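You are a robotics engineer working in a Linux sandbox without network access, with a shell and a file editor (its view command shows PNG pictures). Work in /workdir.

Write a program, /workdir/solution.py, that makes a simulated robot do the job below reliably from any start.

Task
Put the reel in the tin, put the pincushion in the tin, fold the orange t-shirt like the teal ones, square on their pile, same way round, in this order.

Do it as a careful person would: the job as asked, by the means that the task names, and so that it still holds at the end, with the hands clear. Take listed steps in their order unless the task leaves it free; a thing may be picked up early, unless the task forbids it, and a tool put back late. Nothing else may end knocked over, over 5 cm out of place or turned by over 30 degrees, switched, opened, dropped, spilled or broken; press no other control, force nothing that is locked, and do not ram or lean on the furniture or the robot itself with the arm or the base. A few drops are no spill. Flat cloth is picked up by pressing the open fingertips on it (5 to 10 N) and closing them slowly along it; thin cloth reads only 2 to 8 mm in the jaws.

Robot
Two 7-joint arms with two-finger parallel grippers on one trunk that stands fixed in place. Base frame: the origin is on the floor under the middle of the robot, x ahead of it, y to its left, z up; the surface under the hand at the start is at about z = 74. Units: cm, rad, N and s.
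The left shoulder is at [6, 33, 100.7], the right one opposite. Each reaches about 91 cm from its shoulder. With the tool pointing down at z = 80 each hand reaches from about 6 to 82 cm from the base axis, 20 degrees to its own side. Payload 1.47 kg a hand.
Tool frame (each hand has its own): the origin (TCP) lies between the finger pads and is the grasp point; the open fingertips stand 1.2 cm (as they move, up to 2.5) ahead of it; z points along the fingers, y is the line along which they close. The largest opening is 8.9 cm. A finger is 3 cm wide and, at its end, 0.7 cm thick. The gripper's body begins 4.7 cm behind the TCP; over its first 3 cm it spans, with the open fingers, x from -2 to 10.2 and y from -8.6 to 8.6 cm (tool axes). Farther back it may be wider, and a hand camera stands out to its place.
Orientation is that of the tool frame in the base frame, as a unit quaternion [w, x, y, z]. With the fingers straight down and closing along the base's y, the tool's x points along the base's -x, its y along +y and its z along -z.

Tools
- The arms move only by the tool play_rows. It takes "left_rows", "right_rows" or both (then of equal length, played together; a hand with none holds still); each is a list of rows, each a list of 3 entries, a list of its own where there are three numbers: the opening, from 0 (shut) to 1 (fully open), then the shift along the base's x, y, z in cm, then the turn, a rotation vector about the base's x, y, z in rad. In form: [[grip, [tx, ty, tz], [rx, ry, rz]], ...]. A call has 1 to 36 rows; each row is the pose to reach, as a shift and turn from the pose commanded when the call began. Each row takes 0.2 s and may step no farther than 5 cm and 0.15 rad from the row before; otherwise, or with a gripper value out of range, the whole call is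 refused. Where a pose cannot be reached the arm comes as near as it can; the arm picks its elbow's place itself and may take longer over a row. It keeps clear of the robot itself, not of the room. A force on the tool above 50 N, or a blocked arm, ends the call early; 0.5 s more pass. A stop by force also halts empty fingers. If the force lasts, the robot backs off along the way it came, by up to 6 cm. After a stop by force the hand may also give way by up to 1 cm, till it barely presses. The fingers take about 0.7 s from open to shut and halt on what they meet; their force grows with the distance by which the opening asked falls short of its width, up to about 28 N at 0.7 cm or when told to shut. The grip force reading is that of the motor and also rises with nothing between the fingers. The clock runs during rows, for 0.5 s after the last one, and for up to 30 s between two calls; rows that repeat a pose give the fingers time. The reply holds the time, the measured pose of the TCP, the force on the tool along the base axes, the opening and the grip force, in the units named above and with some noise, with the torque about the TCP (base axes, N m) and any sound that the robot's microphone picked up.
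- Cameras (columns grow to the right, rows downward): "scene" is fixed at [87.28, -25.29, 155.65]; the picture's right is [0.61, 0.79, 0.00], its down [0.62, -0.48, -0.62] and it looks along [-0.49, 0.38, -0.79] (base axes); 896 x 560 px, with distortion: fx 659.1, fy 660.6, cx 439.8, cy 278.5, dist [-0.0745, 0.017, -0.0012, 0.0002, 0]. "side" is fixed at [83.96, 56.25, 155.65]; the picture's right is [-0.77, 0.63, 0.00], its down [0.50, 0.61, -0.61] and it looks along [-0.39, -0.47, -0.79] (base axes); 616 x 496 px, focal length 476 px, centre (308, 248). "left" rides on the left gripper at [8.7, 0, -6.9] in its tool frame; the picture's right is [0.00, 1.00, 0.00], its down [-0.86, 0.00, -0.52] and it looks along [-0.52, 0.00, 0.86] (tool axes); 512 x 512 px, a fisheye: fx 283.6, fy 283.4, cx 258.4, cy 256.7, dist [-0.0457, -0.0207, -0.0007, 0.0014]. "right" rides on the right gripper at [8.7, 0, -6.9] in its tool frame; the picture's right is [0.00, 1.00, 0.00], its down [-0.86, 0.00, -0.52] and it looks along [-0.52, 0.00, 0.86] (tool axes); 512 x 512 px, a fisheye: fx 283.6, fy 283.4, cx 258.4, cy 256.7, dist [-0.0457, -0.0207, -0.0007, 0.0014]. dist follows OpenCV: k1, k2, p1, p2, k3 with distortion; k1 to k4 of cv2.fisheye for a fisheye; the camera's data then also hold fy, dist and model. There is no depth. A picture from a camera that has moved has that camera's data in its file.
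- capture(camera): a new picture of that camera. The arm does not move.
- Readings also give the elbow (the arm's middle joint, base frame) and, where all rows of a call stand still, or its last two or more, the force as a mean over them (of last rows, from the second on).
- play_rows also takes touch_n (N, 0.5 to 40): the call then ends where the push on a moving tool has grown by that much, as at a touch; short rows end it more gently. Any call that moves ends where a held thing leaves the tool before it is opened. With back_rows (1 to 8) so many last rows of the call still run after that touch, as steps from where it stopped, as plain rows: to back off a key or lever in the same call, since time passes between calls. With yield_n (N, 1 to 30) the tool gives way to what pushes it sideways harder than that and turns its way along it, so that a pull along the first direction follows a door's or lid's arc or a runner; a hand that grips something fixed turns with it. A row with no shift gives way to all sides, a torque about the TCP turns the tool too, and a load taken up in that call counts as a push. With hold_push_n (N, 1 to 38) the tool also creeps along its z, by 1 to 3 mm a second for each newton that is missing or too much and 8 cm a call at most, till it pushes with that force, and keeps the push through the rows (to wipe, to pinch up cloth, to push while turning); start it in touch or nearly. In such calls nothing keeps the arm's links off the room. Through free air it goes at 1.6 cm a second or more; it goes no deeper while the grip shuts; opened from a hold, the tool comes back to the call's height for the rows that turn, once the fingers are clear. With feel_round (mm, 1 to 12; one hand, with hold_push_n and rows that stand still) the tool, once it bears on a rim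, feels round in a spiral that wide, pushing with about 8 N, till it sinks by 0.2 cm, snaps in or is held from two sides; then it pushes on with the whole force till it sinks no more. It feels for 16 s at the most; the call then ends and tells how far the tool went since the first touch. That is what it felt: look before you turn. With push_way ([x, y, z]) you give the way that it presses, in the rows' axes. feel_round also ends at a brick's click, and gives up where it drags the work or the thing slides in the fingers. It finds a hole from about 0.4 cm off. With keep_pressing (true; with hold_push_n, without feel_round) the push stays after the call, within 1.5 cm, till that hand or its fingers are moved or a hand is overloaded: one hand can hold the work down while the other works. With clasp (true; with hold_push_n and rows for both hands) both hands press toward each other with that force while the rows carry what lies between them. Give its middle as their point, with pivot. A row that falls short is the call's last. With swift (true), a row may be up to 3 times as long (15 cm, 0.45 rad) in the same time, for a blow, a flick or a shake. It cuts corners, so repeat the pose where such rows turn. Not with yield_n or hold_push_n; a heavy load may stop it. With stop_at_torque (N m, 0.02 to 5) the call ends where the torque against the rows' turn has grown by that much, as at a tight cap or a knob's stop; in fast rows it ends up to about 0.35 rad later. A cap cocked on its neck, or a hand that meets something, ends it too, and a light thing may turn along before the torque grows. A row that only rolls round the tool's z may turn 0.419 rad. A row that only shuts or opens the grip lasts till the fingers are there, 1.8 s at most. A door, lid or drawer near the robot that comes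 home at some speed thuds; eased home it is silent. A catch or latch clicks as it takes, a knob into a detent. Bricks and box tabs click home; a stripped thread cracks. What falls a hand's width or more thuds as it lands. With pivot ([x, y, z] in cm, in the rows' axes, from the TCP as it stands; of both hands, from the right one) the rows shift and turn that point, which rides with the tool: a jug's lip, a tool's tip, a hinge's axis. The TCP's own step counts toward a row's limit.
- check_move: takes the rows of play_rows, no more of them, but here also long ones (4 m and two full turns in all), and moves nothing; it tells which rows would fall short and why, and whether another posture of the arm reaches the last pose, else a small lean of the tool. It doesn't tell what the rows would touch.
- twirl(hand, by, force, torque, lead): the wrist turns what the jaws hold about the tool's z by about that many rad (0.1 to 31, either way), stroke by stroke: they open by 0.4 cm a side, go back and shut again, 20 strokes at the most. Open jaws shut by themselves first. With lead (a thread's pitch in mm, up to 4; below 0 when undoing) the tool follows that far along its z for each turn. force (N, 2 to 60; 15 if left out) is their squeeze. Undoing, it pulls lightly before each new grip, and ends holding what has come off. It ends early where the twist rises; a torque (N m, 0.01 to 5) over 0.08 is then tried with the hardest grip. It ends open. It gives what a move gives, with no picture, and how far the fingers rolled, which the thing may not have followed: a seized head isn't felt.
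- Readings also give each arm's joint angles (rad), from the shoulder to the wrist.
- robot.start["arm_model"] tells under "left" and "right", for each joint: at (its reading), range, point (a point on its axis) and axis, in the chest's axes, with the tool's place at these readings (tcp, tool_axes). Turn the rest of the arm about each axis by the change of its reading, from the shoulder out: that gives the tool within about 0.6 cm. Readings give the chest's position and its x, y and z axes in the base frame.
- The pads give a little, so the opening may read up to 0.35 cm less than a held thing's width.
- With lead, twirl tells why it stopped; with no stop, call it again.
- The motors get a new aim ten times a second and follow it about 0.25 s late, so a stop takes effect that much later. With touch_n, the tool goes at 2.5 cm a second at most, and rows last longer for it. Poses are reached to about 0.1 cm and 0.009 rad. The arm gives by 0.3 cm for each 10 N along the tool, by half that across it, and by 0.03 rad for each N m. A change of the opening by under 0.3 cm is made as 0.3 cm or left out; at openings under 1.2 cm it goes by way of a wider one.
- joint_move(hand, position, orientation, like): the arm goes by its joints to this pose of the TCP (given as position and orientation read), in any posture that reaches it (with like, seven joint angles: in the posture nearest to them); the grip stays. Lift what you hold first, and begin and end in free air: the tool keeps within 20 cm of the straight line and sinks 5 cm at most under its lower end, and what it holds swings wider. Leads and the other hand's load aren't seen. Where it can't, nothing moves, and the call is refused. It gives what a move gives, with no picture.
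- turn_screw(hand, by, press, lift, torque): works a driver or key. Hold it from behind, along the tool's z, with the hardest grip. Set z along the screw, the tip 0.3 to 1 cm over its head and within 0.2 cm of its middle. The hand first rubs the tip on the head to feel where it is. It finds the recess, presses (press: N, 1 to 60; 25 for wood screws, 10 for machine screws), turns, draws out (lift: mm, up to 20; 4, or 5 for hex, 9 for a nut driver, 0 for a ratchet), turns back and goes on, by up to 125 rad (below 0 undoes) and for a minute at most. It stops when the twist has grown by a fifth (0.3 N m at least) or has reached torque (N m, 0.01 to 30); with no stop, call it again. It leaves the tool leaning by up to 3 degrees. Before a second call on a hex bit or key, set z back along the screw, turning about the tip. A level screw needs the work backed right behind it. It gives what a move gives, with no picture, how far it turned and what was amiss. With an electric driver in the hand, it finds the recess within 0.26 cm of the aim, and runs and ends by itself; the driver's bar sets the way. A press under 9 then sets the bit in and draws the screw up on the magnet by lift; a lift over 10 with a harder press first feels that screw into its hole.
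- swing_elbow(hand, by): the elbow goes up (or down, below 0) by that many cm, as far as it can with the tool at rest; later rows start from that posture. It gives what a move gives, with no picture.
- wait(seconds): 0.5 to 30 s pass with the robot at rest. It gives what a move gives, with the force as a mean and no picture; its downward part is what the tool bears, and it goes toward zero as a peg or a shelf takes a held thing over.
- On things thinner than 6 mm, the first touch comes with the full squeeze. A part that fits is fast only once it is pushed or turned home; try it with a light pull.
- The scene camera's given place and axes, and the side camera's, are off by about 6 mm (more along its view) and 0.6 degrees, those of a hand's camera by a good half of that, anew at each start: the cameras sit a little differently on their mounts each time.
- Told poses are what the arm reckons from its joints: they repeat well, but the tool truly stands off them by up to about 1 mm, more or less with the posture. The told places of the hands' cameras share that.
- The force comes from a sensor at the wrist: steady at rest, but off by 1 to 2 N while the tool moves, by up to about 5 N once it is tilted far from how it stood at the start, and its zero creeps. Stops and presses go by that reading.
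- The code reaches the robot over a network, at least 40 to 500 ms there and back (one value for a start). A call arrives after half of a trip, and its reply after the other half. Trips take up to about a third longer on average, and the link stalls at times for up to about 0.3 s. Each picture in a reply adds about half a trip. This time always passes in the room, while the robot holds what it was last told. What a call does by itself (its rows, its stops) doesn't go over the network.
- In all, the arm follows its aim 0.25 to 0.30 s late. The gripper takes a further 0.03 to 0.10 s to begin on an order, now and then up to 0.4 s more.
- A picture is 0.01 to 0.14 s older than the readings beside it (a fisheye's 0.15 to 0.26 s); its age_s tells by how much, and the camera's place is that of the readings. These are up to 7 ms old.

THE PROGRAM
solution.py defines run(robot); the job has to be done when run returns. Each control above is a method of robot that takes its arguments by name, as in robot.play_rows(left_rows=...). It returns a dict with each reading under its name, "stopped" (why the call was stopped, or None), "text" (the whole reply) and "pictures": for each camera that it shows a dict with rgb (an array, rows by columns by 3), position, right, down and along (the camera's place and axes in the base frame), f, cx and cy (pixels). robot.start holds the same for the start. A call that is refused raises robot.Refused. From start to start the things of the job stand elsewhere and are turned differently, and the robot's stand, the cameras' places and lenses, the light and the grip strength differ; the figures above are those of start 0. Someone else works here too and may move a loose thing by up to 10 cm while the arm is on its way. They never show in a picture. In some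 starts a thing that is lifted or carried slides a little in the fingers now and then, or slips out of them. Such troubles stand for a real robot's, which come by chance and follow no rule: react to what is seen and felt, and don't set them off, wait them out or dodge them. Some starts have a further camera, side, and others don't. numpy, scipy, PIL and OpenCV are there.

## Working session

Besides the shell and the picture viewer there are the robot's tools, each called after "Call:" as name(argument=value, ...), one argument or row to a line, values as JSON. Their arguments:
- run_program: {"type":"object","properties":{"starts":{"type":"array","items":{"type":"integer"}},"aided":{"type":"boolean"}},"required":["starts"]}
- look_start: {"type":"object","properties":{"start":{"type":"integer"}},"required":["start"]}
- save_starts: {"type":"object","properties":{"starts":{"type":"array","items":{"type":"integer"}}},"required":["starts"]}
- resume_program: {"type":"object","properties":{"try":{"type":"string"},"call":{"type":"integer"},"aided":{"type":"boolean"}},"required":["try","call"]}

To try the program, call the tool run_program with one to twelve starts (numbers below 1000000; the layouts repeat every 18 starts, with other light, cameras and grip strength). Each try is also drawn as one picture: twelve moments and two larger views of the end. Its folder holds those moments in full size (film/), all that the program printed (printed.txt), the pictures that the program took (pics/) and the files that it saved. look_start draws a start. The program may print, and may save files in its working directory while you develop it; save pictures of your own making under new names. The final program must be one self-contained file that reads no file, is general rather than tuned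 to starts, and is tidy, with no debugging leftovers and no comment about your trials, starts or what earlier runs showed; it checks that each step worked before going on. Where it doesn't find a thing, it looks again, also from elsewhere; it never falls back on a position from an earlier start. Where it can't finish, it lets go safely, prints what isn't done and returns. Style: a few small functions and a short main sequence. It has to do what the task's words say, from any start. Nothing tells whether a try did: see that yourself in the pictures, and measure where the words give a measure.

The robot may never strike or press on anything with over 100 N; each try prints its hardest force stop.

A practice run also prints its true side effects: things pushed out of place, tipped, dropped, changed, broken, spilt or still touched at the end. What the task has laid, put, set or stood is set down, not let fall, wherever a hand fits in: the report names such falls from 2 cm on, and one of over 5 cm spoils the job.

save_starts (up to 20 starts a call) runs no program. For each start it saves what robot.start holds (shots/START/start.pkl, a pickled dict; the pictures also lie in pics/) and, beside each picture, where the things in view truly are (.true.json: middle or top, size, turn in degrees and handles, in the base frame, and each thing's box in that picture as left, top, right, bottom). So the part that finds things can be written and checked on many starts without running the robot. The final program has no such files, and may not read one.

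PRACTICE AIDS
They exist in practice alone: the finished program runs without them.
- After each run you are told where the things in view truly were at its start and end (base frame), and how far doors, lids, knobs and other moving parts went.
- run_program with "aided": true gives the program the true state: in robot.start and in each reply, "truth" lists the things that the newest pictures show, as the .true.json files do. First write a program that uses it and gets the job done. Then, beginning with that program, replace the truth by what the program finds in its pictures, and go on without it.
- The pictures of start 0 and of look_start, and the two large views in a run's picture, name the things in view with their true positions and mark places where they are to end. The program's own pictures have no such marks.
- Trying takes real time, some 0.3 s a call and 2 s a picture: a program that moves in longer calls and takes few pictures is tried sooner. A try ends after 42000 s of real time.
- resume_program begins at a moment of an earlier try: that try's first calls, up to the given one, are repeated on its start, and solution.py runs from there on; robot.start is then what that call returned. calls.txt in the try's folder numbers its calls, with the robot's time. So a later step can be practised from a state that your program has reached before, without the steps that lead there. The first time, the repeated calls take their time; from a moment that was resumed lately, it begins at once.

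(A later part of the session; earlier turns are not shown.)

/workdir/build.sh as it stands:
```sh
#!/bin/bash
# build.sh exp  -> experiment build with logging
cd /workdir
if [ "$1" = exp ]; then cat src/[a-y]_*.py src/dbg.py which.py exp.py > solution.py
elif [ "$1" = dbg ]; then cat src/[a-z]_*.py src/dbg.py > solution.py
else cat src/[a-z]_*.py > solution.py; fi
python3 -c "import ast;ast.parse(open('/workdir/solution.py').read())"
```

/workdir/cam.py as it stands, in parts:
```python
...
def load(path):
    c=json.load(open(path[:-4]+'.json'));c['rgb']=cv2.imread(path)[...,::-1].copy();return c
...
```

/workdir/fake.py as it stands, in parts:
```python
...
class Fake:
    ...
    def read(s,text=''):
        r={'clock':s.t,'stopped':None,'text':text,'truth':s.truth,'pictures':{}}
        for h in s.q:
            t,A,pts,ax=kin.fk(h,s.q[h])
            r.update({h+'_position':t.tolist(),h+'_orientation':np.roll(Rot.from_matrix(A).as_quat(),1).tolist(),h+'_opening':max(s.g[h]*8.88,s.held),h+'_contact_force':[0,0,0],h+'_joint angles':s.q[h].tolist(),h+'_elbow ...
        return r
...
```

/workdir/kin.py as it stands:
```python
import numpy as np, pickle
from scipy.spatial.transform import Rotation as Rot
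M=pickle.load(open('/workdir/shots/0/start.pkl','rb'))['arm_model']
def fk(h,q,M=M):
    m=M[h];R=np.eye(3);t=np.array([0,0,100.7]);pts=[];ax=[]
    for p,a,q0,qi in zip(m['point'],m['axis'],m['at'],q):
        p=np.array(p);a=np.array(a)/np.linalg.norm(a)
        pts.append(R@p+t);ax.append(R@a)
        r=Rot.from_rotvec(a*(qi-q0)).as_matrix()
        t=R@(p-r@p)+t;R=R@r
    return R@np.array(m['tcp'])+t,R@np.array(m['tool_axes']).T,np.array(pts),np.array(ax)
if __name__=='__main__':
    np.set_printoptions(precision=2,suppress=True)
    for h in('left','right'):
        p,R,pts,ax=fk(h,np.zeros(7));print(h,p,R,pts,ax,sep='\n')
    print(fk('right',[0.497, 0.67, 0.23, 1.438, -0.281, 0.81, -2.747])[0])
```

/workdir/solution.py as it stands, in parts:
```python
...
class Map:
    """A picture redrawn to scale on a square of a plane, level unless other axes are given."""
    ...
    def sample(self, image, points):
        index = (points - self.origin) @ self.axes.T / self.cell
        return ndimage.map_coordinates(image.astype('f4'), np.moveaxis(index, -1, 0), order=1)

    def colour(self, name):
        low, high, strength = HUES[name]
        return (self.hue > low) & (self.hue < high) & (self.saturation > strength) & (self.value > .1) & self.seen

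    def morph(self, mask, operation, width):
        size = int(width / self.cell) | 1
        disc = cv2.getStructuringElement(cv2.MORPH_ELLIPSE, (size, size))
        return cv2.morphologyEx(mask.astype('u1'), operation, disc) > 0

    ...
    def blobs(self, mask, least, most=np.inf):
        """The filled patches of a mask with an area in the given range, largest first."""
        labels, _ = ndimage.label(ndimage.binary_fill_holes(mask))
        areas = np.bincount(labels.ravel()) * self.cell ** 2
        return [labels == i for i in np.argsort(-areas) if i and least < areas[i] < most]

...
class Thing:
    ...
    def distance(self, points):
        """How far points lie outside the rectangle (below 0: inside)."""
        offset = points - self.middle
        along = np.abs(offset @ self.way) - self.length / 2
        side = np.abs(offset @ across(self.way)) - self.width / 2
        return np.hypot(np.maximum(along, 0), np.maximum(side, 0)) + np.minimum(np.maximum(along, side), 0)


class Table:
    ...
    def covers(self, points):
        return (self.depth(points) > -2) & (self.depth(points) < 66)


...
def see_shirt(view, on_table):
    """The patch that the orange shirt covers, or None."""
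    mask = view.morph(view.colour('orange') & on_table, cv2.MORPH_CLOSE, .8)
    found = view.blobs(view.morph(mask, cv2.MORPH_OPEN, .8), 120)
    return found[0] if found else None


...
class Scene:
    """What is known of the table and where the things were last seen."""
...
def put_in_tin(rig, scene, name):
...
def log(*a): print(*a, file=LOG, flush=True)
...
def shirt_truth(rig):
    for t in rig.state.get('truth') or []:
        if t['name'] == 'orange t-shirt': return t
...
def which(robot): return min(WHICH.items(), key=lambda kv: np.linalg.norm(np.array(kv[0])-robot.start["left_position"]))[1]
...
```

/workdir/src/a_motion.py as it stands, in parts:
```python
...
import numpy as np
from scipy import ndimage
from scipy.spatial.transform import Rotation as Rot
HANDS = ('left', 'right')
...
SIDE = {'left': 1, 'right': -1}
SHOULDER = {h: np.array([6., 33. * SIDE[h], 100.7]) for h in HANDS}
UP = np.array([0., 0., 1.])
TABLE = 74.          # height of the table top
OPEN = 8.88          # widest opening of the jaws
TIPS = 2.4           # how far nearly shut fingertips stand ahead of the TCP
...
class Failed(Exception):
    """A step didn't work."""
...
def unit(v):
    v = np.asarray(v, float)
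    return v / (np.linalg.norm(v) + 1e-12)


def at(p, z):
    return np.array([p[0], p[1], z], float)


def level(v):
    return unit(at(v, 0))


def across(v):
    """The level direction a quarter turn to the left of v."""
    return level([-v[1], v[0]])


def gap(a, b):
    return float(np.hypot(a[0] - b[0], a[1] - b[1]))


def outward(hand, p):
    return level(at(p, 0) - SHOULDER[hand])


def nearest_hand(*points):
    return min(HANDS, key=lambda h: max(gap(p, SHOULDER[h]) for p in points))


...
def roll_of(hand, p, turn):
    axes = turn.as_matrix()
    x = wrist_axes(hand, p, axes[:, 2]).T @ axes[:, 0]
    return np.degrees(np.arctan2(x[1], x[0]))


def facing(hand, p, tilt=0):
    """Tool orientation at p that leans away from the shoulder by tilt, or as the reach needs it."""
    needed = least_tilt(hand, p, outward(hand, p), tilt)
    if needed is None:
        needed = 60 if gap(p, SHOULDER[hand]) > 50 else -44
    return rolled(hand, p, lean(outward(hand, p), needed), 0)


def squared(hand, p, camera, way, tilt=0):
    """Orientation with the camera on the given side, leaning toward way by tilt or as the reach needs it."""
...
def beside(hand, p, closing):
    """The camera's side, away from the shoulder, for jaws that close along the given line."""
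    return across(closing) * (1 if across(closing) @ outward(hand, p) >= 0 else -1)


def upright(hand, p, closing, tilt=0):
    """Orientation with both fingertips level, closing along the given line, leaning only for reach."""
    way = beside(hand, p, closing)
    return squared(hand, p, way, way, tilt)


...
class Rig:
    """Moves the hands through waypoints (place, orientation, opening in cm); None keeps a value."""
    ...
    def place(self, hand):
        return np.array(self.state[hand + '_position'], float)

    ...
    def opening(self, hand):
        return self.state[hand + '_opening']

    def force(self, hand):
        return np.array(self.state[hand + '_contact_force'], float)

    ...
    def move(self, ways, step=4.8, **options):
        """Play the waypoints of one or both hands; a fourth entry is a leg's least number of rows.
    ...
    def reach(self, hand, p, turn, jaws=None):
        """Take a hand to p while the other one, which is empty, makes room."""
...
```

```bash
cd /workdir && cat > src/d_air.py <<'E'

# ---------------------------------------------------------------- opening the shirt in the air

HANG = np.array([70., -16., 145.])     # where the right hand holds the shirt up


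def has_cloth(rig, hand):
    return rig.opening(hand) > .1


def tips_at(p, turn, clearance):
    """The TCP's place when the nearly shut fingertips are so far above the table at p."""
    x, y, z = turn.as_matrix().T
    return at(p, TABLE + clearance + 1.5 * abs(x[2]) + .7 * abs(y[2])) - TIPS * z


def take_heap(rig, scene):
    """Pinch the heap's farthest flap with the right hand."""
    heap = scene.find('shirt')
    view = Map(scene.view(heap.middle, 40), at(heap.middle, TABLE + 1), 36, .2)
    cloth = view.points[see_shirt(view, scene.table.covers(view.points))]
    tip = cloth[np.linalg.norm(cloth - cloth.mean(0), axis=1).argmax()]
    flap = cloth[np.linalg.norm(cloth - tip, axis=1) < 6].mean(0)
    way = level(unit(tip - flap) + unit(tip - cloth.mean(0)))
    p = at(flap + .3 * way, TABLE + 2.8)
    turn = upright('right', p + 5 * UP, across(way)) or facing('right', p + 5 * UP)
    p = tips_at(p, turn, .3 - 1. * abs(turn.apply([1, 0, 0])[2]))
    rig.reach('right', p + 6 * UP, turn, 5.8)
    rig.move({'right': [(p, None, None, 3), (None, None, 0)]})


def side_look(target, z, back, jaws=OPEN):
    """The left hand's nearly level pose at height z that points at the target from so far away."""
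    p = at(target - back * outward('left', target), z)
    return p, facing('left', p, 75), jaws


def hanging(picture, top):
    """The hanging shirt's outline on the upright plane under top that faces the camera."""
    view = Map(picture, top - 42 * UP, 24, .15, rows=-UP, columns=across(top - picture['position']))
    found = view.blobs(view.morph(view.colour('orange'), cv2.MORPH_OPEN, .5), 4)
    return view, found[0] if found else None


def lowest_tip(rig, top):
    """The lowest point of the shirt that hangs from top, from two looks of the left hand."""
    picture = rig.picture('left')
    view, mask = hanging(picture, top)
    if mask is None:
        return None
    cloth = view.points[mask]
    tip = cloth[cloth[:, 2] < cloth[:, 2].min() + .5].mean(0)
    ray = unit(tip - picture['position'])
    rig.move({'left': side_look(tip, tip[2] + 7, 16)})
    picture = rig.picture('left')
    view, mask = hanging(picture, top)
    if mask is None:
        return None
    eye, normal = np.array(picture['position']), np.cross(*view.axes)
    line = tip + np.arange(-13, 12, .1)[:, None] * ray
    shadows = eye + (line - eye) * (((top - eye) @ normal) / ((line - eye) @ normal))[:, None]
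    inside = np.max([view.sample(mask, shadows + d * view.axes[1]) for d in (-.5, 0, .5)], axis=0) > .5
    return line[inside.argmax()] if inside.any() else None


def hang(rig, yaw):
    """Hold the shirt up, turned by yaw, in front of the left hand's camera; returns where it hangs from."""
    here, way = rig.place('right'), Rot.from_rotvec(UP * np.radians(yaw)).apply(outward('right', HANG))
    turn = squared('right', HANG, way, way, 75)
    rise = (here + 22 * UP - 6 * outward('right', here), None, None) if here[2] < 100 else (None, None, None)
    rig.move({'right': [rise, (HANG, turn, None)], 'left': [(None, None, OPEN), side_look(HANG, 100, 23)]})
    return HANG + 2 * turn.apply(UP)


def take_tip(rig, tip):
    """Grip a hanging tip with the left hand; returns the hands' distance and the force of a short pull."""
    rig.move({'left': [side_look(tip, tip[2] + 3, 6, 5.), side_look(tip, tip[2] + 1.5, -.3, 5.), (None, None, 0)]}, step=4)
    line, before = rig.place('left') - rig.place('right'), rig.force('right')
    rig.move({'left': (rig.place('left') + 1.5 * unit(line), None, None, 2)})
    return np.linalg.norm(line), (rig.force('right') - before) @ unit(line)


def drape_place(scene, span):
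    """Sideways place and depth of the line between the hands, with the shirt clear of the tin and the pile."""
    table, left = scene.table, span / 2
    top = [(left + 2, 0), (left - 4, -7), (left - 10, 8), (left - 17, 13), (left - 31, 13), (left - 38, 8),
           (left - 44, -7), (left - 50, 0), (-left, 0)]

    def cost(place):
        s, d = place
        outline = np.array([table.spot(s + a, d + b) for a, b in top])
        strip = np.array([table.spot(s + left - 24 + a, b) for a in (-10, 10) for b in (25, 35, 45)])
        near = [gap(table.spot(s + SIDE[h] * left, -4), SHOULDER[h]) for h in HANDS]
        far = [gap(table.spot(s + SIDE[h] * left, max(d, 14)), SHOULDER[h]) for h in HANDS]
        misses = [5 - scene.last[n].distance(outline) for n in ('tin', 'pile')]
        misses += [.3 * (9 - scene.last[n].distance(strip)) for n in ('tin', 'pile')]
        misses += [2 * (20 - np.array(near)), 2 * (np.array(far) - 83), [.5 * (17 - d)]]
        return np.sum(np.maximum(np.concatenate(misses), 0) ** 2) + 1e-3 * s ** 2

    return min(((s, d) for s in range(-30, 46) for d in range(10, 18)), key=cost)


def spread(table, sideways, span, path, tilt=0):
    """Waypoints for both hands, span apart along the table's edge, from (depth, clearance) pairs."""
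    ways = {hand: [] for hand in HANDS}
    for depth, clearance, *more in path:
        for hand in HANDS:
            p = table.spot(sideways + SIDE[hand] * span / 2, depth, clearance + TIPS)
            turn = facing(hand, p, more[0] if more else tilt)
            ways[hand].append((tips_at(p, turn, clearance), turn, None))
    return ways
E
cat > src/e_fold.py <<'E'

# ---------------------------------------------------------------- folding

# half of the flat shirt's outline: how far from the hem, how far from the middle line
HALF = np.array([(0, 16), (25.5, 16), (23, 19.2), (30, 25.5), (38.5, 14.5), (43, 7), (41, 4), (40.5, 0)])


class Frame:
    """The shirt's place: the middle of its hem and the direction to its collar."""

    def __init__(self, hem, way):
        self.hem, self.way, self.left = at(hem, TABLE), level(way), across(way)

    def spot(self, along, side):
        return self.hem + along * self.way + side * self.left

    def local(self, points):
        return (points - self.hem) @ np.array([self.way, self.left]).T


def outside(half, points):
    """How far points (along, side) lie outside the outline that has the given half."""
    outline = np.concatenate([half, half[-2::-1] * (1, -1)]).astype('f4')
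    return -np.array([cv2.pointPolygonTest(outline, (float(a), float(b)), True) for a, b in points])


def fit(half, rim, frame):
    """The frame near the given one in which the outline fits the rim's points best."""
    pivot = frame.spot(30, 0)

    def moved(x):
        way = Rot.from_rotvec(UP * x[2] / 20).apply(frame.way)
        return Frame(pivot + at(x, 0) - 30 * way, way)

    x = np.ones(3) * .1
    for scale in (2., .6):
        x = least_squares(lambda x: outside(half, moved(x - 10).local(rim)), x + 10, loss='cauchy', f_scale=scale,
                          diff_step=.01, max_nfev=15).x - 10
    return moved(x)


def look_at_shirt(scene, target, hand=None, height=44, lift=.6):
    """Points of the cloth that lies on the table, and of its free rim."""
    view = Map(scene.view(target, height, hand), at(target, TABLE + lift), 40, .2)
    depth = scene.table.depth(view.points)
    mask = see_shirt(view, (depth > -3) & (depth < 66))
    if mask is None:
        raise Failed('the shirt is not where it was laid')
    rim = mask & ~ndimage.binary_erosion(mask) & ndimage.binary_erosion(view.seen, iterations=3) & (depth > 1)
    return view.points[mask], view.points[rim][::3]


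def pinch(rig, hand, p, turn, width, clearance=-.05, rows=1):
    low = tips_at(p, turn, clearance - .7 * abs(turn.apply([1, 0, 0])[2]))
    rig.reach(hand, low + 6 * UP, turn, width)
    rig.move({hand: [(low, None, None, 3), (None, None, 0, rows)]})
    return has_cloth(rig, hand)


def arc(start, end, turn_at, height):
    """Waypoints that turn a flap over from start to end; turn_at gives the orientation for a place and a share."""
    way = []
    for angle in np.radians([35, 70, 105, 140, 180]):
        share = (1 - np.cos(angle)) / 2
        p, clearance = start + (end - start) * share, .36 * gap(start, end) * np.sin(angle) + share * height
        turn = turn_at(at(p, TABLE + clearance + TIPS), share)
        way.append((tips_at(p, turn, clearance), turn, None))
    return way
E
sed -i 's/^from scipy import ndimage/from scipy import ndimage\nfrom scipy.optimize import least_squares/' src/a_motion.py
cat > exp.py <<'E'
VAR = { # lay, fold, drag, cross, transfer
 0:('a',0,0,0,0), 1:('a',1,1,1,1), 12:('a',2,2,0,0), 16:('a',3,1,1,0), 6:('b',2,0,1,1), 7:('b',1,2,0,1),
 9:('c',2,1,0,0), 17:('c',0,1,1,0), 14:('d',1,0,0,1), 15:('b',3,2,0,0), 2:('a',2,1,0,1), 11:('a',1,2,1,0)}
def T(rig):
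    rig.picture('scene'); t = shirt_truth(rig)
    if t is None:
        for c in ('right','left'):
            rig.picture(c); t = t or shirt_truth(rig)
    return np.array(t['own_corners']), np.array(t['neck'])
def late(): 
    if time.time()-T0 > 105*60: raise Failed('late')
def side_fold(rig, frame, along, xp, xf, sg, V):
    late()
    start = frame.spot(along, sg*xp); end = frame.spot(along, sg*(2*xf-xp+2.9)); d = level(end-start)
    h = nearest_hand(start, end)
    if V == 3:
        start = start+d*1.2; end = end-d*.5; cam = -d
        if abs(cam@outward(h,start))>.3: cam = beside(h, start, frame.way)
        def turn_at(p, s): return Rot.from_rotvec(across(d)*np.radians(-20+60*s))*(squared(h,p,cam,outward(h,p)) or facing(h,p))
    else:
        def turn_at(p, s): return Rot.from_rotvec(across(d)*np.radians(40*s*(V==2)))*(upright(h,p,d) or facing(h,p))
    for k in range(2):
        if pinch(rig, h, start, turn_at(start+8*UP, 0), 4.4, -.05-.15*k, 1+3*k): break
        log('PINCH MISSED'); rig.move({h:(rig.place(h)+4*UP,None,4.4)}); start = start+d*1.3
    W = arc(start, end, turn_at, 1.9 if V==2 else 1.5); p, R, _ = W[-1]
    W.append((None,None,4.))
    if V == 1: W += [(p+d*4+UP*.3,None,None,2), (p+d*4+UP*8,None,None)]
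    elif V == 0: W += [(p+UP*8,None,None)]
    else: W += [(p-R.apply(UP)*4+d*1.5,None,None),(p+d*5+UP*9,None,None)]
    rig.move({h: W}, step=3.6)
def run(robot):
    rig = Rig(robot); w = which(robot); V = VAR[w]; log('variant', V)
    scene = Scene(rig)
    try: job(rig, scene, V)
    except Failed as e: print(e)
def job(rig, scene, V):
    for n in ('reel', 'pincushion'): put_in_tin(rig, scene, n)
    pile = scene.find('pile'); table = scene.table
    take_heap(rig, scene)
    for yaw in (0, 40, -40):
        top = hang(rig, yaw)
        tip = lowest_tip(rig, top); log('tip', tip)
        if tip is None: continue
        dist, pull = take_tip(rig, tip); oc, nk = T(rig); dd = np.linalg.norm(oc-rig.place('left'), axis=1)
        log('GRAB', np.round([dist, pull, rig.opening('left')],2), dd.round(1))
        if has_cloth(rig,'left') and dd[2:].min()<5 and dd[:2].min()>3.5: break
    else: raise Failed('no sleeve')
    span = dist-1-(2.5 if V[0]=='c' else 0)
    s, d = drape_place(scene, span); log('place', s, d, span)
    tilt = 25 if V[0]=='b' else 0
    rig.move(spread(table, s, span, [(8, 42, 35), (-4.5, 37, 0), (-4.5, 17, 0), (13, 14.5), (14, 12)], tilt), step=4.2)
    T(rig)
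    if V[0]=='d':
        rig.move(spread(table, s, span, [(d+10, 12), (d-1, .7)], tilt), step=3); d -= 1
    else:
        rig.move(spread(table, s, span, [(3, .7)], tilt), step=2.6); T(rig)
        rig.move(spread(table, s, span, [(d, .7)], tilt), step=2.2)
    rig.move({h: [(None,None,3.5), (rig.place(h)+UP*9+table.left*SIDE[h]*2, None, None)] for h in HANDS})
    frame = Frame(table.spot(s+span/2-24, d-30.5), table.inward)
    cloth, rim = look_at_shirt(scene, frame.spot(27,0)); oc, nk = T(rig)
    frame = fit(HALF, rim, frame); log('FRAME', frame.hem.round(1), frame.way.round(2), 'neck', frame.local(nk).round(1), 'res', np.percentile(abs(outside(HALF, frame.local(rim))),[50,80,95]).round(1))
    if table.depth(nk) < d+3: raise Failed('flap not out')
    for sg in (-1, 1):
        q = frame.local(cloth); q = q[(q[:,0]>22)&(q[:,0]<40)]; ext = (q[:,1]*sg).max()
        along = q[q[:,1]*sg>ext-3][:,0].mean(); log('sleeve', along, ext)
        side_fold(rig, frame, along, ext-1.3, 9.2, sg, V[1]); T(rig)
    cloth, rim = look_at_shirt(scene, frame.spot(27,0)); oc, nk0 = T(rig); late()
    far = 3.5-table.depth(frame.hem); a = (39, 35, 30)[V[2]]
    start = frame.spot(a,0); end = frame.spot(a+far,0); h = nearest_hand(end)
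    if V[2]==0:
        cam = across(frame.way)*SIDE[h]
        pinch(rig, h, start, squared(h, start+8*UP, cam, outward(h,start)), 4.)
        W=[]
        for t in (.1,.4,.7,1):
            p = start+(end-start)*t; R = squared(h, p+4*UP, cam, outward(h,p)) or rig.turn(h); W.append((tips_at(p,R,1.),R,None))
        rig.move({h: W+[(None,None,2.5),(W[-1][0]+8*UP,None,None)]}, step=3)
    else:
        R = upright(h, end+3*UP, frame.left) or facing(h, end+3*UP); p = tips_at(start, R, 1.3)
        rig.reach(h, p+6*UP, R, 6.); rig.move({h: (p,None,None,2)})
        rig.move({h: (p+end-start,None,None)}, step=2.5, hold_push_n=3, push_way=[0,0,-1])
        rig.move({h: (rig.place(h)+8*UP,None,None)})
    frame = Frame(frame.spot(far,0), frame.way)
    cloth, rim = look_at_shirt(scene, frame.spot(18,0), height=50); oc, nk = T(rig)
    log('DRAG', far, (nk-nk0).round(1)); frame = Frame(frame.spot(-far,0)+nk-nk0, frame.way)
    if table.depth(oc[:2]).min() < 0: raise Failed('hem not on the table')
    xf = (7.3, 8.6)[V[3]]
    for c in sorted(frame.local(oc[:2]).tolist(), key=lambda c: c[1]):
        log('corner', c)
        if abs(c[1]) > 11: side_fold(rig, frame, c[0]+2, abs(c[1])-1.3, xf-(16-abs(c[1]))/2, np.sign(c[1]), V[1]); T(rig)
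    cloth, rim = look_at_shirt(scene, frame.spot(18,0), height=50); oc, nk = T(rig); late()
    q = frame.local(cloth); mid = [(lambda y:(y.max()+y.min())/2)(q[abs(q[:,0]-a)<2][:,1]) for a in (8,34)]
    way = level(frame.spot(34,mid[1])-frame.spot(8,mid[0])); frame = Frame(frame.spot(8,mid[0])-8*way, way)
    q = frame.local(cloth); frame = Frame(frame.spot(q[abs(q[:,1])<3][:,0].min(),0), way); L = frame.local(cloth)[:,0].max()
    log('STRIP', frame.hem.round(1), way.round(2), L, [np.ptp(q[abs(q[:,0]-a)<1][:,1]).round(1) for a in (3,12,21,30,37)])
    start = frame.spot(1.3 if V[3]==0 else 2.2, 0); back = 9
    end = frame.spot(L-3.5-4.2-back, 0); h = nearest_hand(start, end)
    cam = across(way)*SIDE[h] if V[3]==0 else way
    def turn_at(p, s): return squared(h, p, cam, outward(h,p)) or facing(h,p)
    pinch(rig, h, start, turn_at(start+5*UP,0), 4.4 if V[3]==0 else 6., .1)
    s2 = start-way*back; R = turn_at(s2+5*UP,0)
    W = [(rig.place(h)+UP,None,None),(tips_at(s2,R,1.5),R,None)]+arc(s2+UP, end, turn_at, 2.8); p = W[-1][0]
    rig.move({h: W[:5]}, step=3.6); T(rig)
    rig.move({h: W[5:]+[(None,None,4.),(p+way*3.5+UP*.3,None,None,2),(p+way*3.5+UP*9,None,None)]}, step=3.6)
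    h = nearest_hand(frame.spot(12,0), pile.middle+pile.way*11)
    cloth, rim = look_at_shirt(scene, frame.spot(22,0), h, 40, 1.5); T(rig); late()
    q = frame.local(cloth); a0, a1 = q[abs(q[:,1])<4][:,0].min(), q[:,0].max(); y = q[q[:,0]<a0+8][:,1]; Lb = a1-a0
    log('BUNDLE', Lb, np.ptp(q[:,1]), np.ptp(y))
    start = frame.spot(a0+1.3, (y.max()+y.min())/2); near = pile.middle-pile.way*(Lb/2)
    def turns(sg):
        R = squared(h, start+5*UP, across(way)*sg, way, 22*V[4]) or squared(h, start+5*UP, across(way)*sg, outward(h,start))
        return R, squared(h, near+5*UP, -across(pile.way)*sg, pile.way)
    sg = min((1,-1), key=lambda sg: max(abs(roll_of(h,p,R)) for p,R in zip((start,near),turns(sg))))
    R = turns(sg)[0]
    pinch(rig, h, start, R, 6.4, .4-1.2*V[4]*.4+.6*V[4])
    def over(u, H, tilt=0):
        p = at(near+pile.way*u, 78.2+H+1.5)
        for k in range(12):
            R = squared(h, p, -across(pile.way)*sg, pile.way, tilt)
            if R: break
            p = p-pile.way
        z = R.apply(UP); p = p-pile.way*(z@pile.way)*min(4,H/4)
        return tips_at(p, R, 4.2+H), R, None
    p = at(start+way*Lb*.5, TABLE+Lb+7)
    rig.move({h: [(rig.place(h)+UP*5+way,None,None),(p, squared(h,p,across(way)*sg,outward(h,p)), None)]}, step=3.6); T(rig)
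    rig.move({h: [over(Lb+1, Lb+1)]}); T(rig)
    W = [over(Lb, Lb-3), over(Lb*.47, Lb*.45), over(3.2, 1.8, 14)]; p = W[-1][0]
    rig.move({h: W}, step=2.8); T(rig)
    rig.move({h: [(None,None,6.),(p-pile.way*3+UP*1.5,None,None),(p-pile.way*4+UP*10,None,None)]}, step=3)
    scene.view(pile.middle, 36, h); T(rig)
E
cat > dry.py <<'E'
import sys,os,pickle,numpy as np
sys.path.insert(0,'/workdir');os.makedirs('/tmp/dry',exist_ok=True);os.chdir('/tmp/dry')
from fake import Fake
import json,glob
L=pickle.load(open('/workdir/layouts.pkl','rb'))
src=open('/workdir/solution.py').read()
for i in map(int,sys.argv[1:]):
    G={};exec(compile(src,'solution.py','exec'),G);o=L[i];R=Fake(i)
    tb=G['Table'].__new__(G['Table']);tb.inward=o['inward'];tb.near=o['near'];tb.left=G['across'](tb.inward);G['Table']=lambda p:tb
    things={n:G['Thing'](*o[n]) for n in('tin','pile')};G['put_in_tin']=lambda *a:None
    sh=[t for f in glob.glob(f'/workdir/shots/{i}/pics/*.true.json') for t in json.load(open(f))['things'] if t['name'].startswith('orange')][0]
    things['shirt']=G['Thing'](np.array(sh['centre']),tb.inward,20,20)
    def find(s,n,hand=None): s.last.update(things);s.view(things[n].middle,40,hand);return things[n]
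    G['Scene'].find=find;G['see']=lambda *a,**k:None
    S={'poly':np.array(sh['corners']),'n':0,'f':None};R.paint=lambda:[(S['poly'],(200,100,40))]
    G['lowest_tip0']=G['lowest_tip']
    def lt(rig,top):
        S['poly']=[top,top+[-5,8,-30],top+[-6,3,-43],top+[3,-8,-30]];t=G['lowest_tip0'](rig,top);print('tip err',(t-S['poly'][2]).round(1));return t
    G['lowest_tip']=lt
    la=G['look_at_shirt'];H=G['HALF']
    def look(scene,target,*a,**k):
        n=S['n'];S['n']+=1
        if n==0:S['f']=G['Frame'](target-27*tb.inward+tb.left,tb.inward+.03*tb.left)
        if n==2:S['f']=G['Frame'](target-18*S['f'].way,S['f'].way)
        h=H if n==0 else np.array([(0,16),(25,9.3),(43,9.3),(41,0)]) if n<3 else np.array([(0,9),(43,9.3),(41,0)]) if n==3 else np.array([(11,9),(34,9.3),(33,0)])
        S['poly']=[S['f'].spot(a,b)+[0,0,.6] for a,b in np.concatenate([h,h[-2::-1]*(1,-1)])];return la(scene,target,*a,**k)
    G['look_at_shirt']=look
    def T(rig):
        f=S['f']
        if f is None: p=rig.place('left');return np.array([p+9,p+20,p,p+40]),p
        return np.array([f.spot(0,16),f.spot(0,-16),f.spot(30,-25),f.spot(30,25)]),f.spot(40,0)
    G['T']=T
    G['run'](R);G['LOG'].flush();print('==',i,'t',round(R.t))
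    prev=''
    for l in open('log.txt'):
        if '!!' in l: print(prev[:62],l.strip()[5:170])
        elif l[0]!='#' and 'TEXT' not in l and os.environ.get('V'): print(l.strip())
        prev=l
E
./build.sh exp && V=1 python3 dry.py 0 11
```

```text
tip err [-0.2  0.3  0.4]
== 0 t 1575
variant ('a', 0, 0, 0, 0)
#13 play_ 19 ['hang:680', 'job:862'] t=18.8 r=0 L[51.7,-2.0,10 ['!! left jump 0.6 row 15', '!! left jump 0.7 row 17', '!! left q3 1.9 q4 2.66 q5 0.6 q6 -1.0 q7 0.6']
#15 play_ 3 ['lowest_tip:663', 'lt:18'] t=19.9 r=0 L[58.5,-6.7 ['!! left q3 1.9 q4 2.39 q5 0.6 q6 -0.9 q7 1.0']
tip [ 65.66299229 -12.20068247 101.86924082]
#17 play_ 4 ['take_tip:686', 'job:865'] t=21.2 r=0 L[67.6,-9.9 ['!! left short row 2 1.6 0.02', '!! left jump 0.5 row 2', '!! left short row 3 3.0 0.04', '!! left q3 1.8 q4 1.99 q5 0.6 q6 -1.0 q7 2.0']
#18 play_ 2 ['take_tip:688', 'job:865'] t=22.1 r=0 L[67.4,-9.8 ['!! left short row 0 3.1 0.04', '!! left short row 1 2.9 0.04', '!! left q3 1.3 q4 1.59 q5 0.6 q6 -1.0 q7 2.0']
GRAB [42.15  0.    0.3 ] [15.6 34.6  0.  69.3]
place 0 17 41.14552195832502
#19 play_ 26 ['job:872', 'run:855'] t=27.8 r=0 L[53.9,18.7,88. ['!! left q3 1.8 q4 2.11 q5 2.7 q6 -1.7 q7 2.6']
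#20 play_ 7 ['job:877', 'run:855'] t=29.7 r=0 L[44.6,21.0,77.1 ['!! left q3 1.7 q4 2.03 q5 2.0 q6 -1.4 q7 2.4']
#21 play_ 7 ['job:878', 'run:855'] t=31.6 r=0 L[58.6,21.1,77.1 ['!! left q3 1.7 q4 1.94 q5 1.8 q6 -1.5 q7 2.5']
#22 play_ 3 ['job:879', 'run:855'] t=32.7 r=0 L[58.5,23.1,86.1 ['!! left q3 1.7 q4 1.17 q5 1.8 q6 -1.6 q7 2.6']
#23 play_ 10 ['look_at_shirt:764', 'look:26'] t=35.2 r=0 L[42. ['!! left short row 7 1.0 0.04', '!! left short row 8 3.0 0.12', '!! left short row 9 5.6 0.22', '!! left q3 1.6 q4 1.47 q5 2.8 q6 -1.7 q7 2.7']
FRAME [28.4 -2.1 74. ] [1.   0.04 0.  ] neck [39.9 -0.1] res [0.1 0.1 0.2]
sleeve 29.54340477679749 25.488068825857358
#25 play_ 9 ['pinch:775', 'side_fold:844'] t=37.5 r=0 L[41.8,3 ['!! left short row 0 6.3 0.24', '!! left short row 1 7.0 0.27', '!! left short row 8 10.4 0.41', '!! left q3 1.5 q4 1.29 q5 2.8 q6 -1.7 q7 2.8']
sleeve 29.639071540683144 25.36688896235609
#28 play_ 21 ['pinch:775', 'side_fold:844'] t=47.4 r=0 L[47.1, ['!! left short row 0 7.1 0.28', '!! left short row 1 4.8 0.19', '!! left short row 14 0.6 0.02', '!! left q3 2.0 q4 1.59 q5 2.8 q6 -1.7 q7 2.7']
#29 swing 0 ['raise_elbow:182', 'pinch:775'] t=48.4 r=0 L[47.1 ['!! swing']
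#30 play_ 4 ['pinch:776', 'side_fold:844'] t=49.7 r=0 L[59.6,2 ['!! left short row 0 1.3 0.05', '!! left short row 1 5.7 0.23', '!! left short row 3 7.1 0.29', '!! left q3 2.0 q4 1.11 q5 2.1 q6 -1.7 q7 2.7']
#31 play_ 19 ['side_fold:851', 'job:887'] t=54.0 r=1 L[42.1,61 ['!! left short row 0 12.2 0.35', '!! left short row 1 12.6 0.34', '!! left short row 18 87.8 2.10', '!! left q3 1.7 q4 0.38 q5 1.7 q6 -1.7 q7 3.1']
#32 play_ 23 ['look_at_shirt:764', 'look:26'] t=59.1 r=1 L[58. ['!! left short row 0 88.8 2.14', '!! left short row 1 90.1 2.27', '!! left short row 22 52.8 1.13', '!! left q3 2.8 q4 0.49 q5 3.1 q6 -1.7 q7 3.1']
#34 play_ 36 ['pinch:775', 'job:893'] t=66.8 r=10 L[58.6,12.5, ['!! left short row 0 50.4 1.10', '!! left short row 1 52.3 1.13', '!! left short row 35 52.4 1.12', '!! left q3 1.3 q4 0.49 q5 3.1 q6 -1.6 q7 3.1']
#35 play_ 36 ['pinch:775', 'job:893'] t=74.5 r=10 L[58.6,12.5, ['!! left short row 0 50.2 1.09', '!! left short row 1 52.4 1.11', '!! left short row 35 52.4 1.10', '!! left q3 1.3 q4 0.49 q5 3.1 q6 -1.6 q7 3.1']
#36 play_ 36 ['pinch:775', 'job:893'] t=82.2 r=11 L[58.6,12.5, ['!! left short row 0 50.3 1.07', '!! left short row 1 52.4 1.10', '!! left short row 35 52.5 1.08', '!! left q3 1.3 q4 0.49 q5 3.1 q6 -1.6 q7 3.1']
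#37 play_ 36 ['pinch:775', 'job:893'] t=89.9 r=11 L[58.6,12.5, ['!! left short row 0 50.4 1.05', '!! left short row 1 52.5 1.08', '!! left short row 35 52.5 1.07', '!! left q3 1.3 q4 0.49 q5 3.1 q6 -1.6 q7 3.1']
#38 play_ 36 ['pinch:775', 'job:893'] t=97.6 r=11 L[58.6,12.5, ['!! left short row 0 50.4 1.03', '!! left short row 1 52.6 1.06', '!! left short row 35 52.6 1.05', '!! left q3 1.3 q4 0.49 q5 3.1 q6 -1.6 q7 3.1']
#39 play_ 36 ['pinch:775', 'job:893'] t=105.3 r=12 L[58.6,12.5 ['!! left short row 0 50.5 1.02', '!! left short row 1 52.6 1.05', '!! left short row 35 52.7 1.03', '!! left q3 1.3 q4 0.49 q5 3.1 q6 -1.6 q7 3.1']
#40 play_ 36 ['pinch:775', 'job:893'] t=113.0 r=12 L[58.6,12.5 ['!! left short row 0 50.5 1.00', '!! left short row 1 52.7 1.03', '!! left short row 35 52.7 1.02', '!! left q3 1.3 q4 0.49 q5 3.1 q6 -1.6 q7 3.1']
#41 play_ 36 ['pinch:775', 'job:893'] t=120.7 r=12 L[58.6,12.5 ['!! left short row 0 50.6 0.98', '!! left short row 1 52.7 1.02', '!! left short row 35 52.8 1.00', '!! left q3 1.3 q4 0.49 q5 3.1 q6 -1.6 q7 3.1']
#42 play_ 36 ['pinch:775', 'job:893'] t=128.4 r=12 L[58.6,12.5 ['!! left short row 0 50.7 0.97', '!! left short row 1 52.8 1.00', '!! left short row 35 52.9 0.99', '!! left q3 1.3 q4 0.49 q5 3.1 q6 -1.6 q7 3.1']
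#43 play_ 36 ['pinch:775', 'job:893'] t=136.1 r=13 L[58.6,12.5 ['!! left short row 0 50.7 0.95', '!! left short row 1 52.9 0.99', '!! left short row 35 52.9 0.98', '!! left q3 1.3 q4 0.49 q5 3.1 q6 -1.6 q7 3.1']
#44 play_ 36 ['pinch:775', 'job:893'] t=143.8 r=13 L[59.8,14.3 ['!! left short row 0 50.8 0.94', '!! left short row 1 52.9 0.97', '!! left jump 0.6 row 35', '!! left q3 2.3 q4 0.49 q5 3.1 q6 -1.7 q7 3.1']
#45 play_ 36 ['pinch:775', 'job:893'] t=151.5 r=13 L[61.9,16.4 ['!! left short row 0 52.6 1.31', '!! left short row 1 56.0 1.26', '!! left short row 35 56.1 1.25', '!! left q3 2.5 q4 0.49 q5 1.7 q6 -1.7 q7 3.1']
#46 play_ 36 ['pinch:775', 'job:893'] t=159.2 r=14 L[61.9,16.4 ['!! left short row 0 53.2 1.29', '!! left short row 1 56.1 1.24', '!! left short row 35 56.2 1.23', '!! left q3 2.4 q4 0.49 q5 1.7 q6 -1.7 q7 3.1']
#47 play_ 36 ['pinch:775', 'job:893'] t=166.9 r=14 L[61.9,16.5 ['!! left short row 0 53.3 1.27', '!! left short row 1 56.3 1.23', '!! left short row 35 56.4 1.22', '!! left q3 2.4 q4 0.49 q5 1.7 q6 -1.7 q7 3.1']
#48 play_ 36 ['pinch:775', 'job:893'] t=174.6 r=14 L[62.0,16.5 ['!! left short row 0 53.5 1.26', '!! left short row 1 56.4 1.21', '!! left short row 35 56.5 1.20', '!! left q3 2.4 q4 0.49 q5 1.7 q6 -1.7 q7 3.1']
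#49 play_ 36 ['pinch:775', 'job:893'] t=182.3 r=14 L[62.0,16.6 ['!! left short row 0 53.6 1.24', '!! left short row 1 56.5 1.20', '!! left short row 35 56.6 1.19', '!! left q3 2.4 q4 0.49 q5 1.7 q6 -1.7 q7 3.1']
#50 play_ 36 ['pinch:775', 'job:893'] t=190.0 r=15 L[62.0,16.6 ['!! left short row 0 53.7 1.22', '!! left short row 1 56.7 1.19', '!! left short row 35 56.8 1.17', '!! left q3 2.4 q4 0.49 q5 1.7 q6 -1.7 q7 3.1']
#51 play_ 36 ['pinch:775', 'job:893'] t=197.7 r=15 L[62.1,16.7 ['!! left short row 0 53.8 1.20', '!! left short row 1 56.8 1.17', '!! left short row 35 56.9 1.16', '!! left q3 2.4 q4 0.49 q5 1.7 q6 -1.7 q7 3.1']
#52 play_ 36 ['pinch:775', 'job:893'] t=205.4 r=15 L[62.1,16.7 ['!! left short row 0 53.9 1.19', '!! left short row 1 56.9 1.16', '!! left short row 35 57.0 1.15', '!! left q3 2.4 q4 0.49 q5 1.7 q6 -1.7 q7 3.1']
#53 play_ 36 ['pinch:775', 'job:893'] t=213.1 r=16 L[62.1,16.8 ['!! left short row 0 54.1 1.17', '!! left short row 1 57.0 1.15', '!! left short row 35 57.2 1.13', '!! left q3 2.4 q4 0.49 q5 1.7 q6 -1.7 q7 3.1']
#54 play_ 36 ['pinch:775', 'job:893'] t=220.8 r=16 L[62.1,16.8 ['!! left short row 0 54.2 1.15', '!! left short row 1 57.2 1.13', '!! left short row 35 57.3 1.12', '!! left q3 2.4 q4 0.49 q5 1.7 q6 -1.7 q7 3.1']
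#55 play_ 36 ['pinch:775', 'job:893'] t=228.5 r=16 L[62.2,16.9 ['!! left short row 0 54.3 1.14', '!! left short row 1 57.3 1.12', '!! left short row 35 57.4 1.11', '!! left q3 2.4 q4 0.49 q5 1.7 q6 -1.7 q7 3.1']
#56 play_ 36 ['pinch:775', 'job:893'] t=236.2 r=16 L[62.2,16.9 ['!! left short row 0 54.4 1.12', '!! left short row 1 57.4 1.11', '!! left short row 35 57.6 1.10', '!! left q3 2.4 q4 0.49 q5 1.7 q6 -1.7 q7 3.1']
#57 play_ 36 ['pinch:775', 'job:893'] t=243.9 r=17 L[62.2,17.0 ['!! left short row 0 54.5 1.10', '!! left short row 1 57.6 1.10', '!! left short row 35 57.7 1.08', '!! left q3 2.4 q4 0.49 q5 1.7 q6 -1.7 q7 3.1']
#58 play_ 36 ['pinch:775', 'job:893'] t=251.6 r=17 L[62.3,17.0 ['!! left short row 0 54.6 1.09', '!! left short row 1 57.7 1.08', '!! left short row 35 57.8 1.07', '!! left q3 2.4 q4 0.49 q5 1.7 q6 -1.7 q7 3.1']
#59 play_ 36 ['pinch:775', 'job:893'] t=259.3 r=17 L[62.3,17.1 ['!! left short row 0 54.7 1.07', '!! left short row 1 57.8 1.07', '!! left short row 35 57.9 1.06', '!! left q3 2.4 q4 0.49 q5 1.7 q6 -1.7 q7 3.1']
#60 play_ 36 ['pinch:775', 'job:893'] t=267.0 r=17 L[62.3,17.1 ['!! left short row 0 54.8 1.06', '!! left short row 1 57.9 1.06', '!! left short row 35 58.1 1.05', '!! left q3 2.4 q4 0.49 q5 1.7 q6 -1.7 q7 3.1']
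#61 play_ 36 ['pinch:775', 'job:893'] t=274.7 r=18 L[62.3,17.1 ['!! left short row 0 55.0 1.04', '!! left short row 1 58.1 1.05', '!! left short row 35 58.2 1.04', '!! left q3 2.4 q4 0.49 q5 1.7 q6 -1.7 q7 3.1']
#62 play_ 36 ['pinch:775', 'job:893'] t=282.4 r=18 L[62.4,17.2 ['!! left short row 0 55.1 1.03', '!! left short row 1 58.2 1.04', '!! left short row 35 58.3 1.03', '!! left q3 2.4 q4 0.49 q5 1.7 q6 -1.7 q7 3.1']
#63 play_ 36 ['pinch:775', 'job:893'] t=290.1 r=18 L[62.4,17.2 ['!! left short row 0 55.2 1.01', '!! left short row 1 58.3 1.03', '!! left short row 35 58.4 1.02', '!! left q3 2.4 q4 0.49 q5 1.7 q6 -1.7 q7 3.1']
#64 play_ 36 ['pinch:775', 'job:893'] t=297.8 r=19 L[62.4,17.3 ['!! left short row 0 55.2 1.00', '!! left short row 1 58.4 1.02', '!! left short row 35 58.6 1.01', '!! left q3 2.4 q4 0.49 q5 1.7 q6 -1.7 q7 3.1']
#65 play_ 36 ['pinch:775', 'job:893'] t=305.5 r=19 L[62.4,17.3 ['!! left short row 0 55.3 0.98', '!! left short row 1 58.6 1.01', '!! left short row 35 58.7 1.00', '!! left q3 2.4 q4 0.49 q5 1.7 q6 -1.7 q7 3.1']
#66 play_ 36 ['pinch:775', 'job:893'] t=313.2 r=19 L[62.5,17.4 ['!! left short row 0 55.4 0.97', '!! left short row 1 58.7 1.00', '!! left short row 35 58.8 0.99', '!! left q3 2.4 q4 0.49 q5 1.7 q6 -1.7 q7 3.1']
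#67 play_ 36 ['pinch:775', 'job:893'] t=320.9 r=19 L[62.5,17.4 ['!! left short row 0 55.5 0.96', '!! left short row 1 58.8 0.99', '!! left short row 35 58.9 0.98', '!! left q3 2.4 q4 0.49 q5 1.7 q6 -1.7 q7 3.1']
#68 play_ 36 ['pinch:775', 'job:893'] t=328.6 r=20 L[62.5,17.4 ['!! left short row 0 55.6 0.94', '!! left short row 1 58.9 0.98', '!! left short row 35 59.0 0.97', '!! left q3 2.4 q4 0.49 q5 1.7 q6 -1.7 q7 3.1']
#69 play_ 36 ['pinch:775', 'job:893'] t=336.3 r=20 L[62.5,17.5 ['!! left short row 0 55.7 0.93', '!! left short row 1 59.1 0.97', '!! left short row 35 59.2 0.96', '!! left q3 2.4 q4 0.49 q5 1.7 q6 -1.7 q7 3.1']
#70 play_ 36 ['pinch:775', 'job:893'] t=344.0 r=20 L[62.6,17.5 ['!! left short row 0 55.8 0.92', '!! left short row 1 59.2 0.96', '!! left short row 35 59.3 0.96', '!! left q3 2.4 q4 0.49 q5 1.7 q6 -1.7 q7 3.1']
#71 play_ 36 ['pinch:775', 'job:893'] t=351.7 r=21 L[62.6,17.6 ['!! left short row 0 55.9 0.91', '!! left short row 1 59.3 0.96', '!! left short row 35 59.4 0.95', '!! left q3 2.4 q4 0.49 q5 1.7 q6 -1.7 q7 3.1']
#72 play_ 36 ['pinch:775', 'job:893'] t=359.4 r=21 L[62.6,17.6 ['!! left short row 0 55.9 0.89', '!! left short row 1 59.4 0.95', '!! left short row 35 59.5 0.94', '!! left q3 2.4 q4 0.49 q5 1.7 q6 -1.7 q7 3.1']
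#73 play_ 36 ['pinch:775', 'job:893'] t=367.1 r=21 L[62.6,17.6 ['!! left short row 0 56.0 0.88', '!! left short row 1 59.5 0.94', '!! left short row 35 59.6 0.93', '!! left q3 2.4 q4 0.49 q5 1.7 q6 -1.7 q7 3.1']
#74 play_ 36 ['pinch:775', 'job:893'] t=374.8 r=21 L[62.6,17.7 ['!! left short row 0 56.1 0.87', '!! left short row 1 59.6 0.93', '!! left short row 35 59.8 0.93', '!! left q3 2.4 q4 0.49 q5 1.7 q6 -1.7 q7 3.1']
#75 play_ 36 ['pinch:775', 'job:893'] t=382.5 r=22 L[62.7,17.7 ['!! left short row 0 56.1 0.86', '!! left short row 1 59.8 0.93', '!! left short row 35 59.9 0.92', '!! left q3 2.4 q4 0.49 q5 1.7 q6 -1.7 q7 3.1']
#76 play_ 36 ['pinch:775', 'job:893'] t=390.2 r=22 L[62.7,17.7 ['!! left short row 0 56.2 0.85', '!! left short row 1 59.9 0.92', '!! left short row 35 60.0 0.92', '!! left q3 2.4 q4 0.49 q5 1.7 q6 -1.7 q7 3.1']
#77 play_ 36 ['pinch:775', 'job:893'] t=397.9 r=22 L[62.7,17.8 ['!! left short row 0 56.3 0.84', '!! left short row 1 60.0 0.91', '!! left short row 35 60.1 0.91', '!! left q3 2.4 q4 0.49 q5 1.7 q6 -1.7 q7 3.1']
#78 play_ 36 ['pinch:775', 'job:893'] t=405.6 r=23 L[62.7,17.8 ['!! left short row 0 56.3 0.83', '!! left short row 1 60.1 0.91', '!! left short row 35 60.2 0.90', '!! left q3 2.3 q4 0.49 q5 1.7 q6 -1.7 q7 3.1']
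#79 play_ 36 ['pinch:775', 'job:893'] t=413.3 r=23 L[62.7,17.9 ['!! left short row 0 56.4 0.82', '!! left short row 1 60.2 0.90', '!! left short row 35 60.3 0.90', '!! left q3 2.3 q4 0.49 q5 1.7 q6 -1.7 q7 3.1']
#80 play_ 36 ['pinch:775', 'job:893'] t=421.0 r=23 L[62.8,17.9 ['!! left short row 0 56.4 0.81', '!! left short row 1 60.3 0.90', '!! left short row 35 60.4 0.90', '!! left q3 2.3 q4 0.49 q5 1.7 q6 -1.7 q7 3.1']
#81 play_ 36 ['pinch:775', 'job:893'] t=428.7 r=23 L[62.8,17.9 ['!! left short row 0 56.4 0.81', '!! left short row 1 60.4 0.89', '!! left short row 35 60.5 0.89', '!! left q3 2.3 q4 0.49 q5 1.7 q6 -1.7 q7 3.1']
#82 play_ 36 ['pinch:775', 'job:893'] t=436.4 r=24 L[62.8,18.0 ['!! left short row 0 56.5 0.80', '!! left short row 1 60.6 0.89', '!! left short row 35 60.7 0.89', '!! left q3 2.3 q4 0.49 q5 1.7 q6 -1.7 q7 3.1']
#83 play_ 36 ['pinch:775', 'job:893'] t=444.1 r=24 L[62.8,18.0 ['!! left short row 0 56.5 0.79', '!! left short row 1 60.7 0.89', '!! left short row 35 60.8 0.88', '!! left q3 2.3 q4 0.49 q5 1.7 q6 -1.7 q7 3.1']
#84 play_ 36 ['pinch:775', 'job:893'] t=451.8 r=24 L[62.8,18.0 ['!! left short row 0 56.5 0.78', '!! left short row 1 60.8 0.88', '!! left short row 35 60.9 0.88', '!! left q3 2.3 q4 0.49 q5 1.7 q6 -1.7 q7 3.1']
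#85 play_ 36 ['pinch:775', 'job:893'] t=459.5 r=25 L[62.9,18.1 ['!! left short row 0 56.6 0.78', '!! left short row 1 60.9 0.88', '!! left short row 35 61.0 0.88', '!! left q3 2.3 q4 0.49 q5 1.7 q6 -1.7 q7 3.1']
#86 play_ 36 ['pinch:775', 'job:893'] t=467.2 r=25 L[62.9,18.1 ['!! left short row 0 56.6 0.77', '!! left short row 1 61.0 0.88', '!! left short row 35 61.1 0.88', '!! left q3 2.3 q4 0.49 q5 1.7 q6 -1.7 q7 3.1']
#87 play_ 36 ['pinch:775', 'job:893'] t=474.9 r=25 L[62.9,18.1 ['!! left short row 0 56.6 0.76', '!! left short row 1 61.1 0.88', '!! left short row 35 61.2 0.87', '!! left q3 2.3 q4 0.49 q5 1.7 q6 -1.7 q7 3.1']
#88 play_ 36 ['pinch:775', 'job:893'] t=482.6 r=26 L[62.9,18.1 ['!! left short row 0 56.6 0.76', '!! left short row 1 61.2 0.87', '!! left short row 35 61.3 0.87', '!! left q3 2.3 q4 0.49 q5 1.7 q6 -1.7 q7 3.1']
#89 play_ 36 ['pinch:775', 'job:893'] t=490.3 r=26 L[63.2,18.1 ['!! left short row 0 56.5 0.75', '!! left short row 1 61.3 0.87', '!! left short row 35 61.4 0.88', '!! left q3 2.3 q4 0.49 q5 1.7 q6 -1.7 q7 3.1']
#90 play_ 36 ['pinch:775', 'job:893'] t=498.0 r=26 L[63.4,18.1 ['!! left short row 0 56.5 0.76', '!! left short row 1 61.4 0.88', '!! left short row 35 61.4 0.88', '!! left q3 2.3 q4 0.49 q5 1.7 q6 -1.6 q7 3.1']
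#91 play_ 36 ['pinch:775', 'job:893'] t=505.7 r=26 L[63.7,18.0 ['!! left short row 0 56.5 0.76', '!! left short row 1 61.4 0.89', '!! left short row 35 61.5 0.89', '!! left q3 2.3 q4 0.49 q5 1.7 q6 -1.6 q7 3.1']
< truncated lines 83-176 >
...:893'] t=1229.5 r=55 L[66.3,14 ['!! left short row 0 61.3 1.35', '!! left short row 1 62.2 1.38', '!! left short row 35 62.2 1.38', '!! left q3 3.1 q4 0.51 q5 2.1 q6 -1.3 q7 2.6']
#186 play_ 36 ['pinch:775', 'job:893'] t=1237.2 r=55 L[66.4,14 ['!! left short row 0 61.3 1.35', '!! left short row 1 62.2 1.38', '!! left short row 35 62.2 1.38', '!! left q3 3.1 q4 0.51 q5 2.1 q6 -1.3 q7 2.6']
#187 play_ 36 ['pinch:775', 'job:893'] t=1244.9 r=56 L[66.6,14 ['!! left short row 0 61.3 1.34', '!! left short row 1 62.2 1.38', '!! left short row 35 62.3 1.37', '!! left q3 3.1 q4 0.51 q5 2.1 q6 -1.3 q7 2.5']
#188 play_ 36 ['pinch:775', 'job:893'] t=1252.6 r=56 L[66.7,14 ['!! left short row 0 61.3 1.34', '!! left short row 1 62.3 1.37', '!! left short row 35 62.3 1.37', '!! left q3 3.1 q4 0.51 q5 2.1 q6 -1.3 q7 2.5']
#189 play_ 36 ['pinch:775', 'job:893'] t=1260.3 r=56 L[66.9,14 ['!! left short row 0 61.3 1.33', '!! left short row 1 62.3 1.37', '!! left short row 35 62.3 1.37', '!! left q3 3.1 q4 0.51 q5 2.1 q6 -1.3 q7 2.5']
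#190 play_ 36 ['pinch:775', 'job:893'] t=1268.0 r=57 L[67.0,14 ['!! left short row 0 61.3 1.33', '!! left short row 1 62.3 1.37', '!! left short row 35 62.3 1.36', '!! left q3 3.1 q4 0.51 q5 2.1 q6 -1.3 q7 2.5']
#191 play_ 36 ['pinch:775', 'job:893'] t=1275.7 r=57 L[67.1,14 ['!! left short row 0 61.4 1.33', '!! left short row 1 62.3 1.36', '!! left short row 35 62.4 1.36', '!! left q3 3.1 q4 0.51 q5 2.1 q6 -1.3 q7 2.5']
#192 play_ 36 ['pinch:775', 'job:893'] t=1283.4 r=57 L[67.3,14 ['!! left short row 0 61.4 1.32', '!! left short row 1 62.4 1.36', '!! left short row 35 62.4 1.35', '!! left q3 3.1 q4 0.51 q5 2.1 q6 -1.3 q7 2.4']
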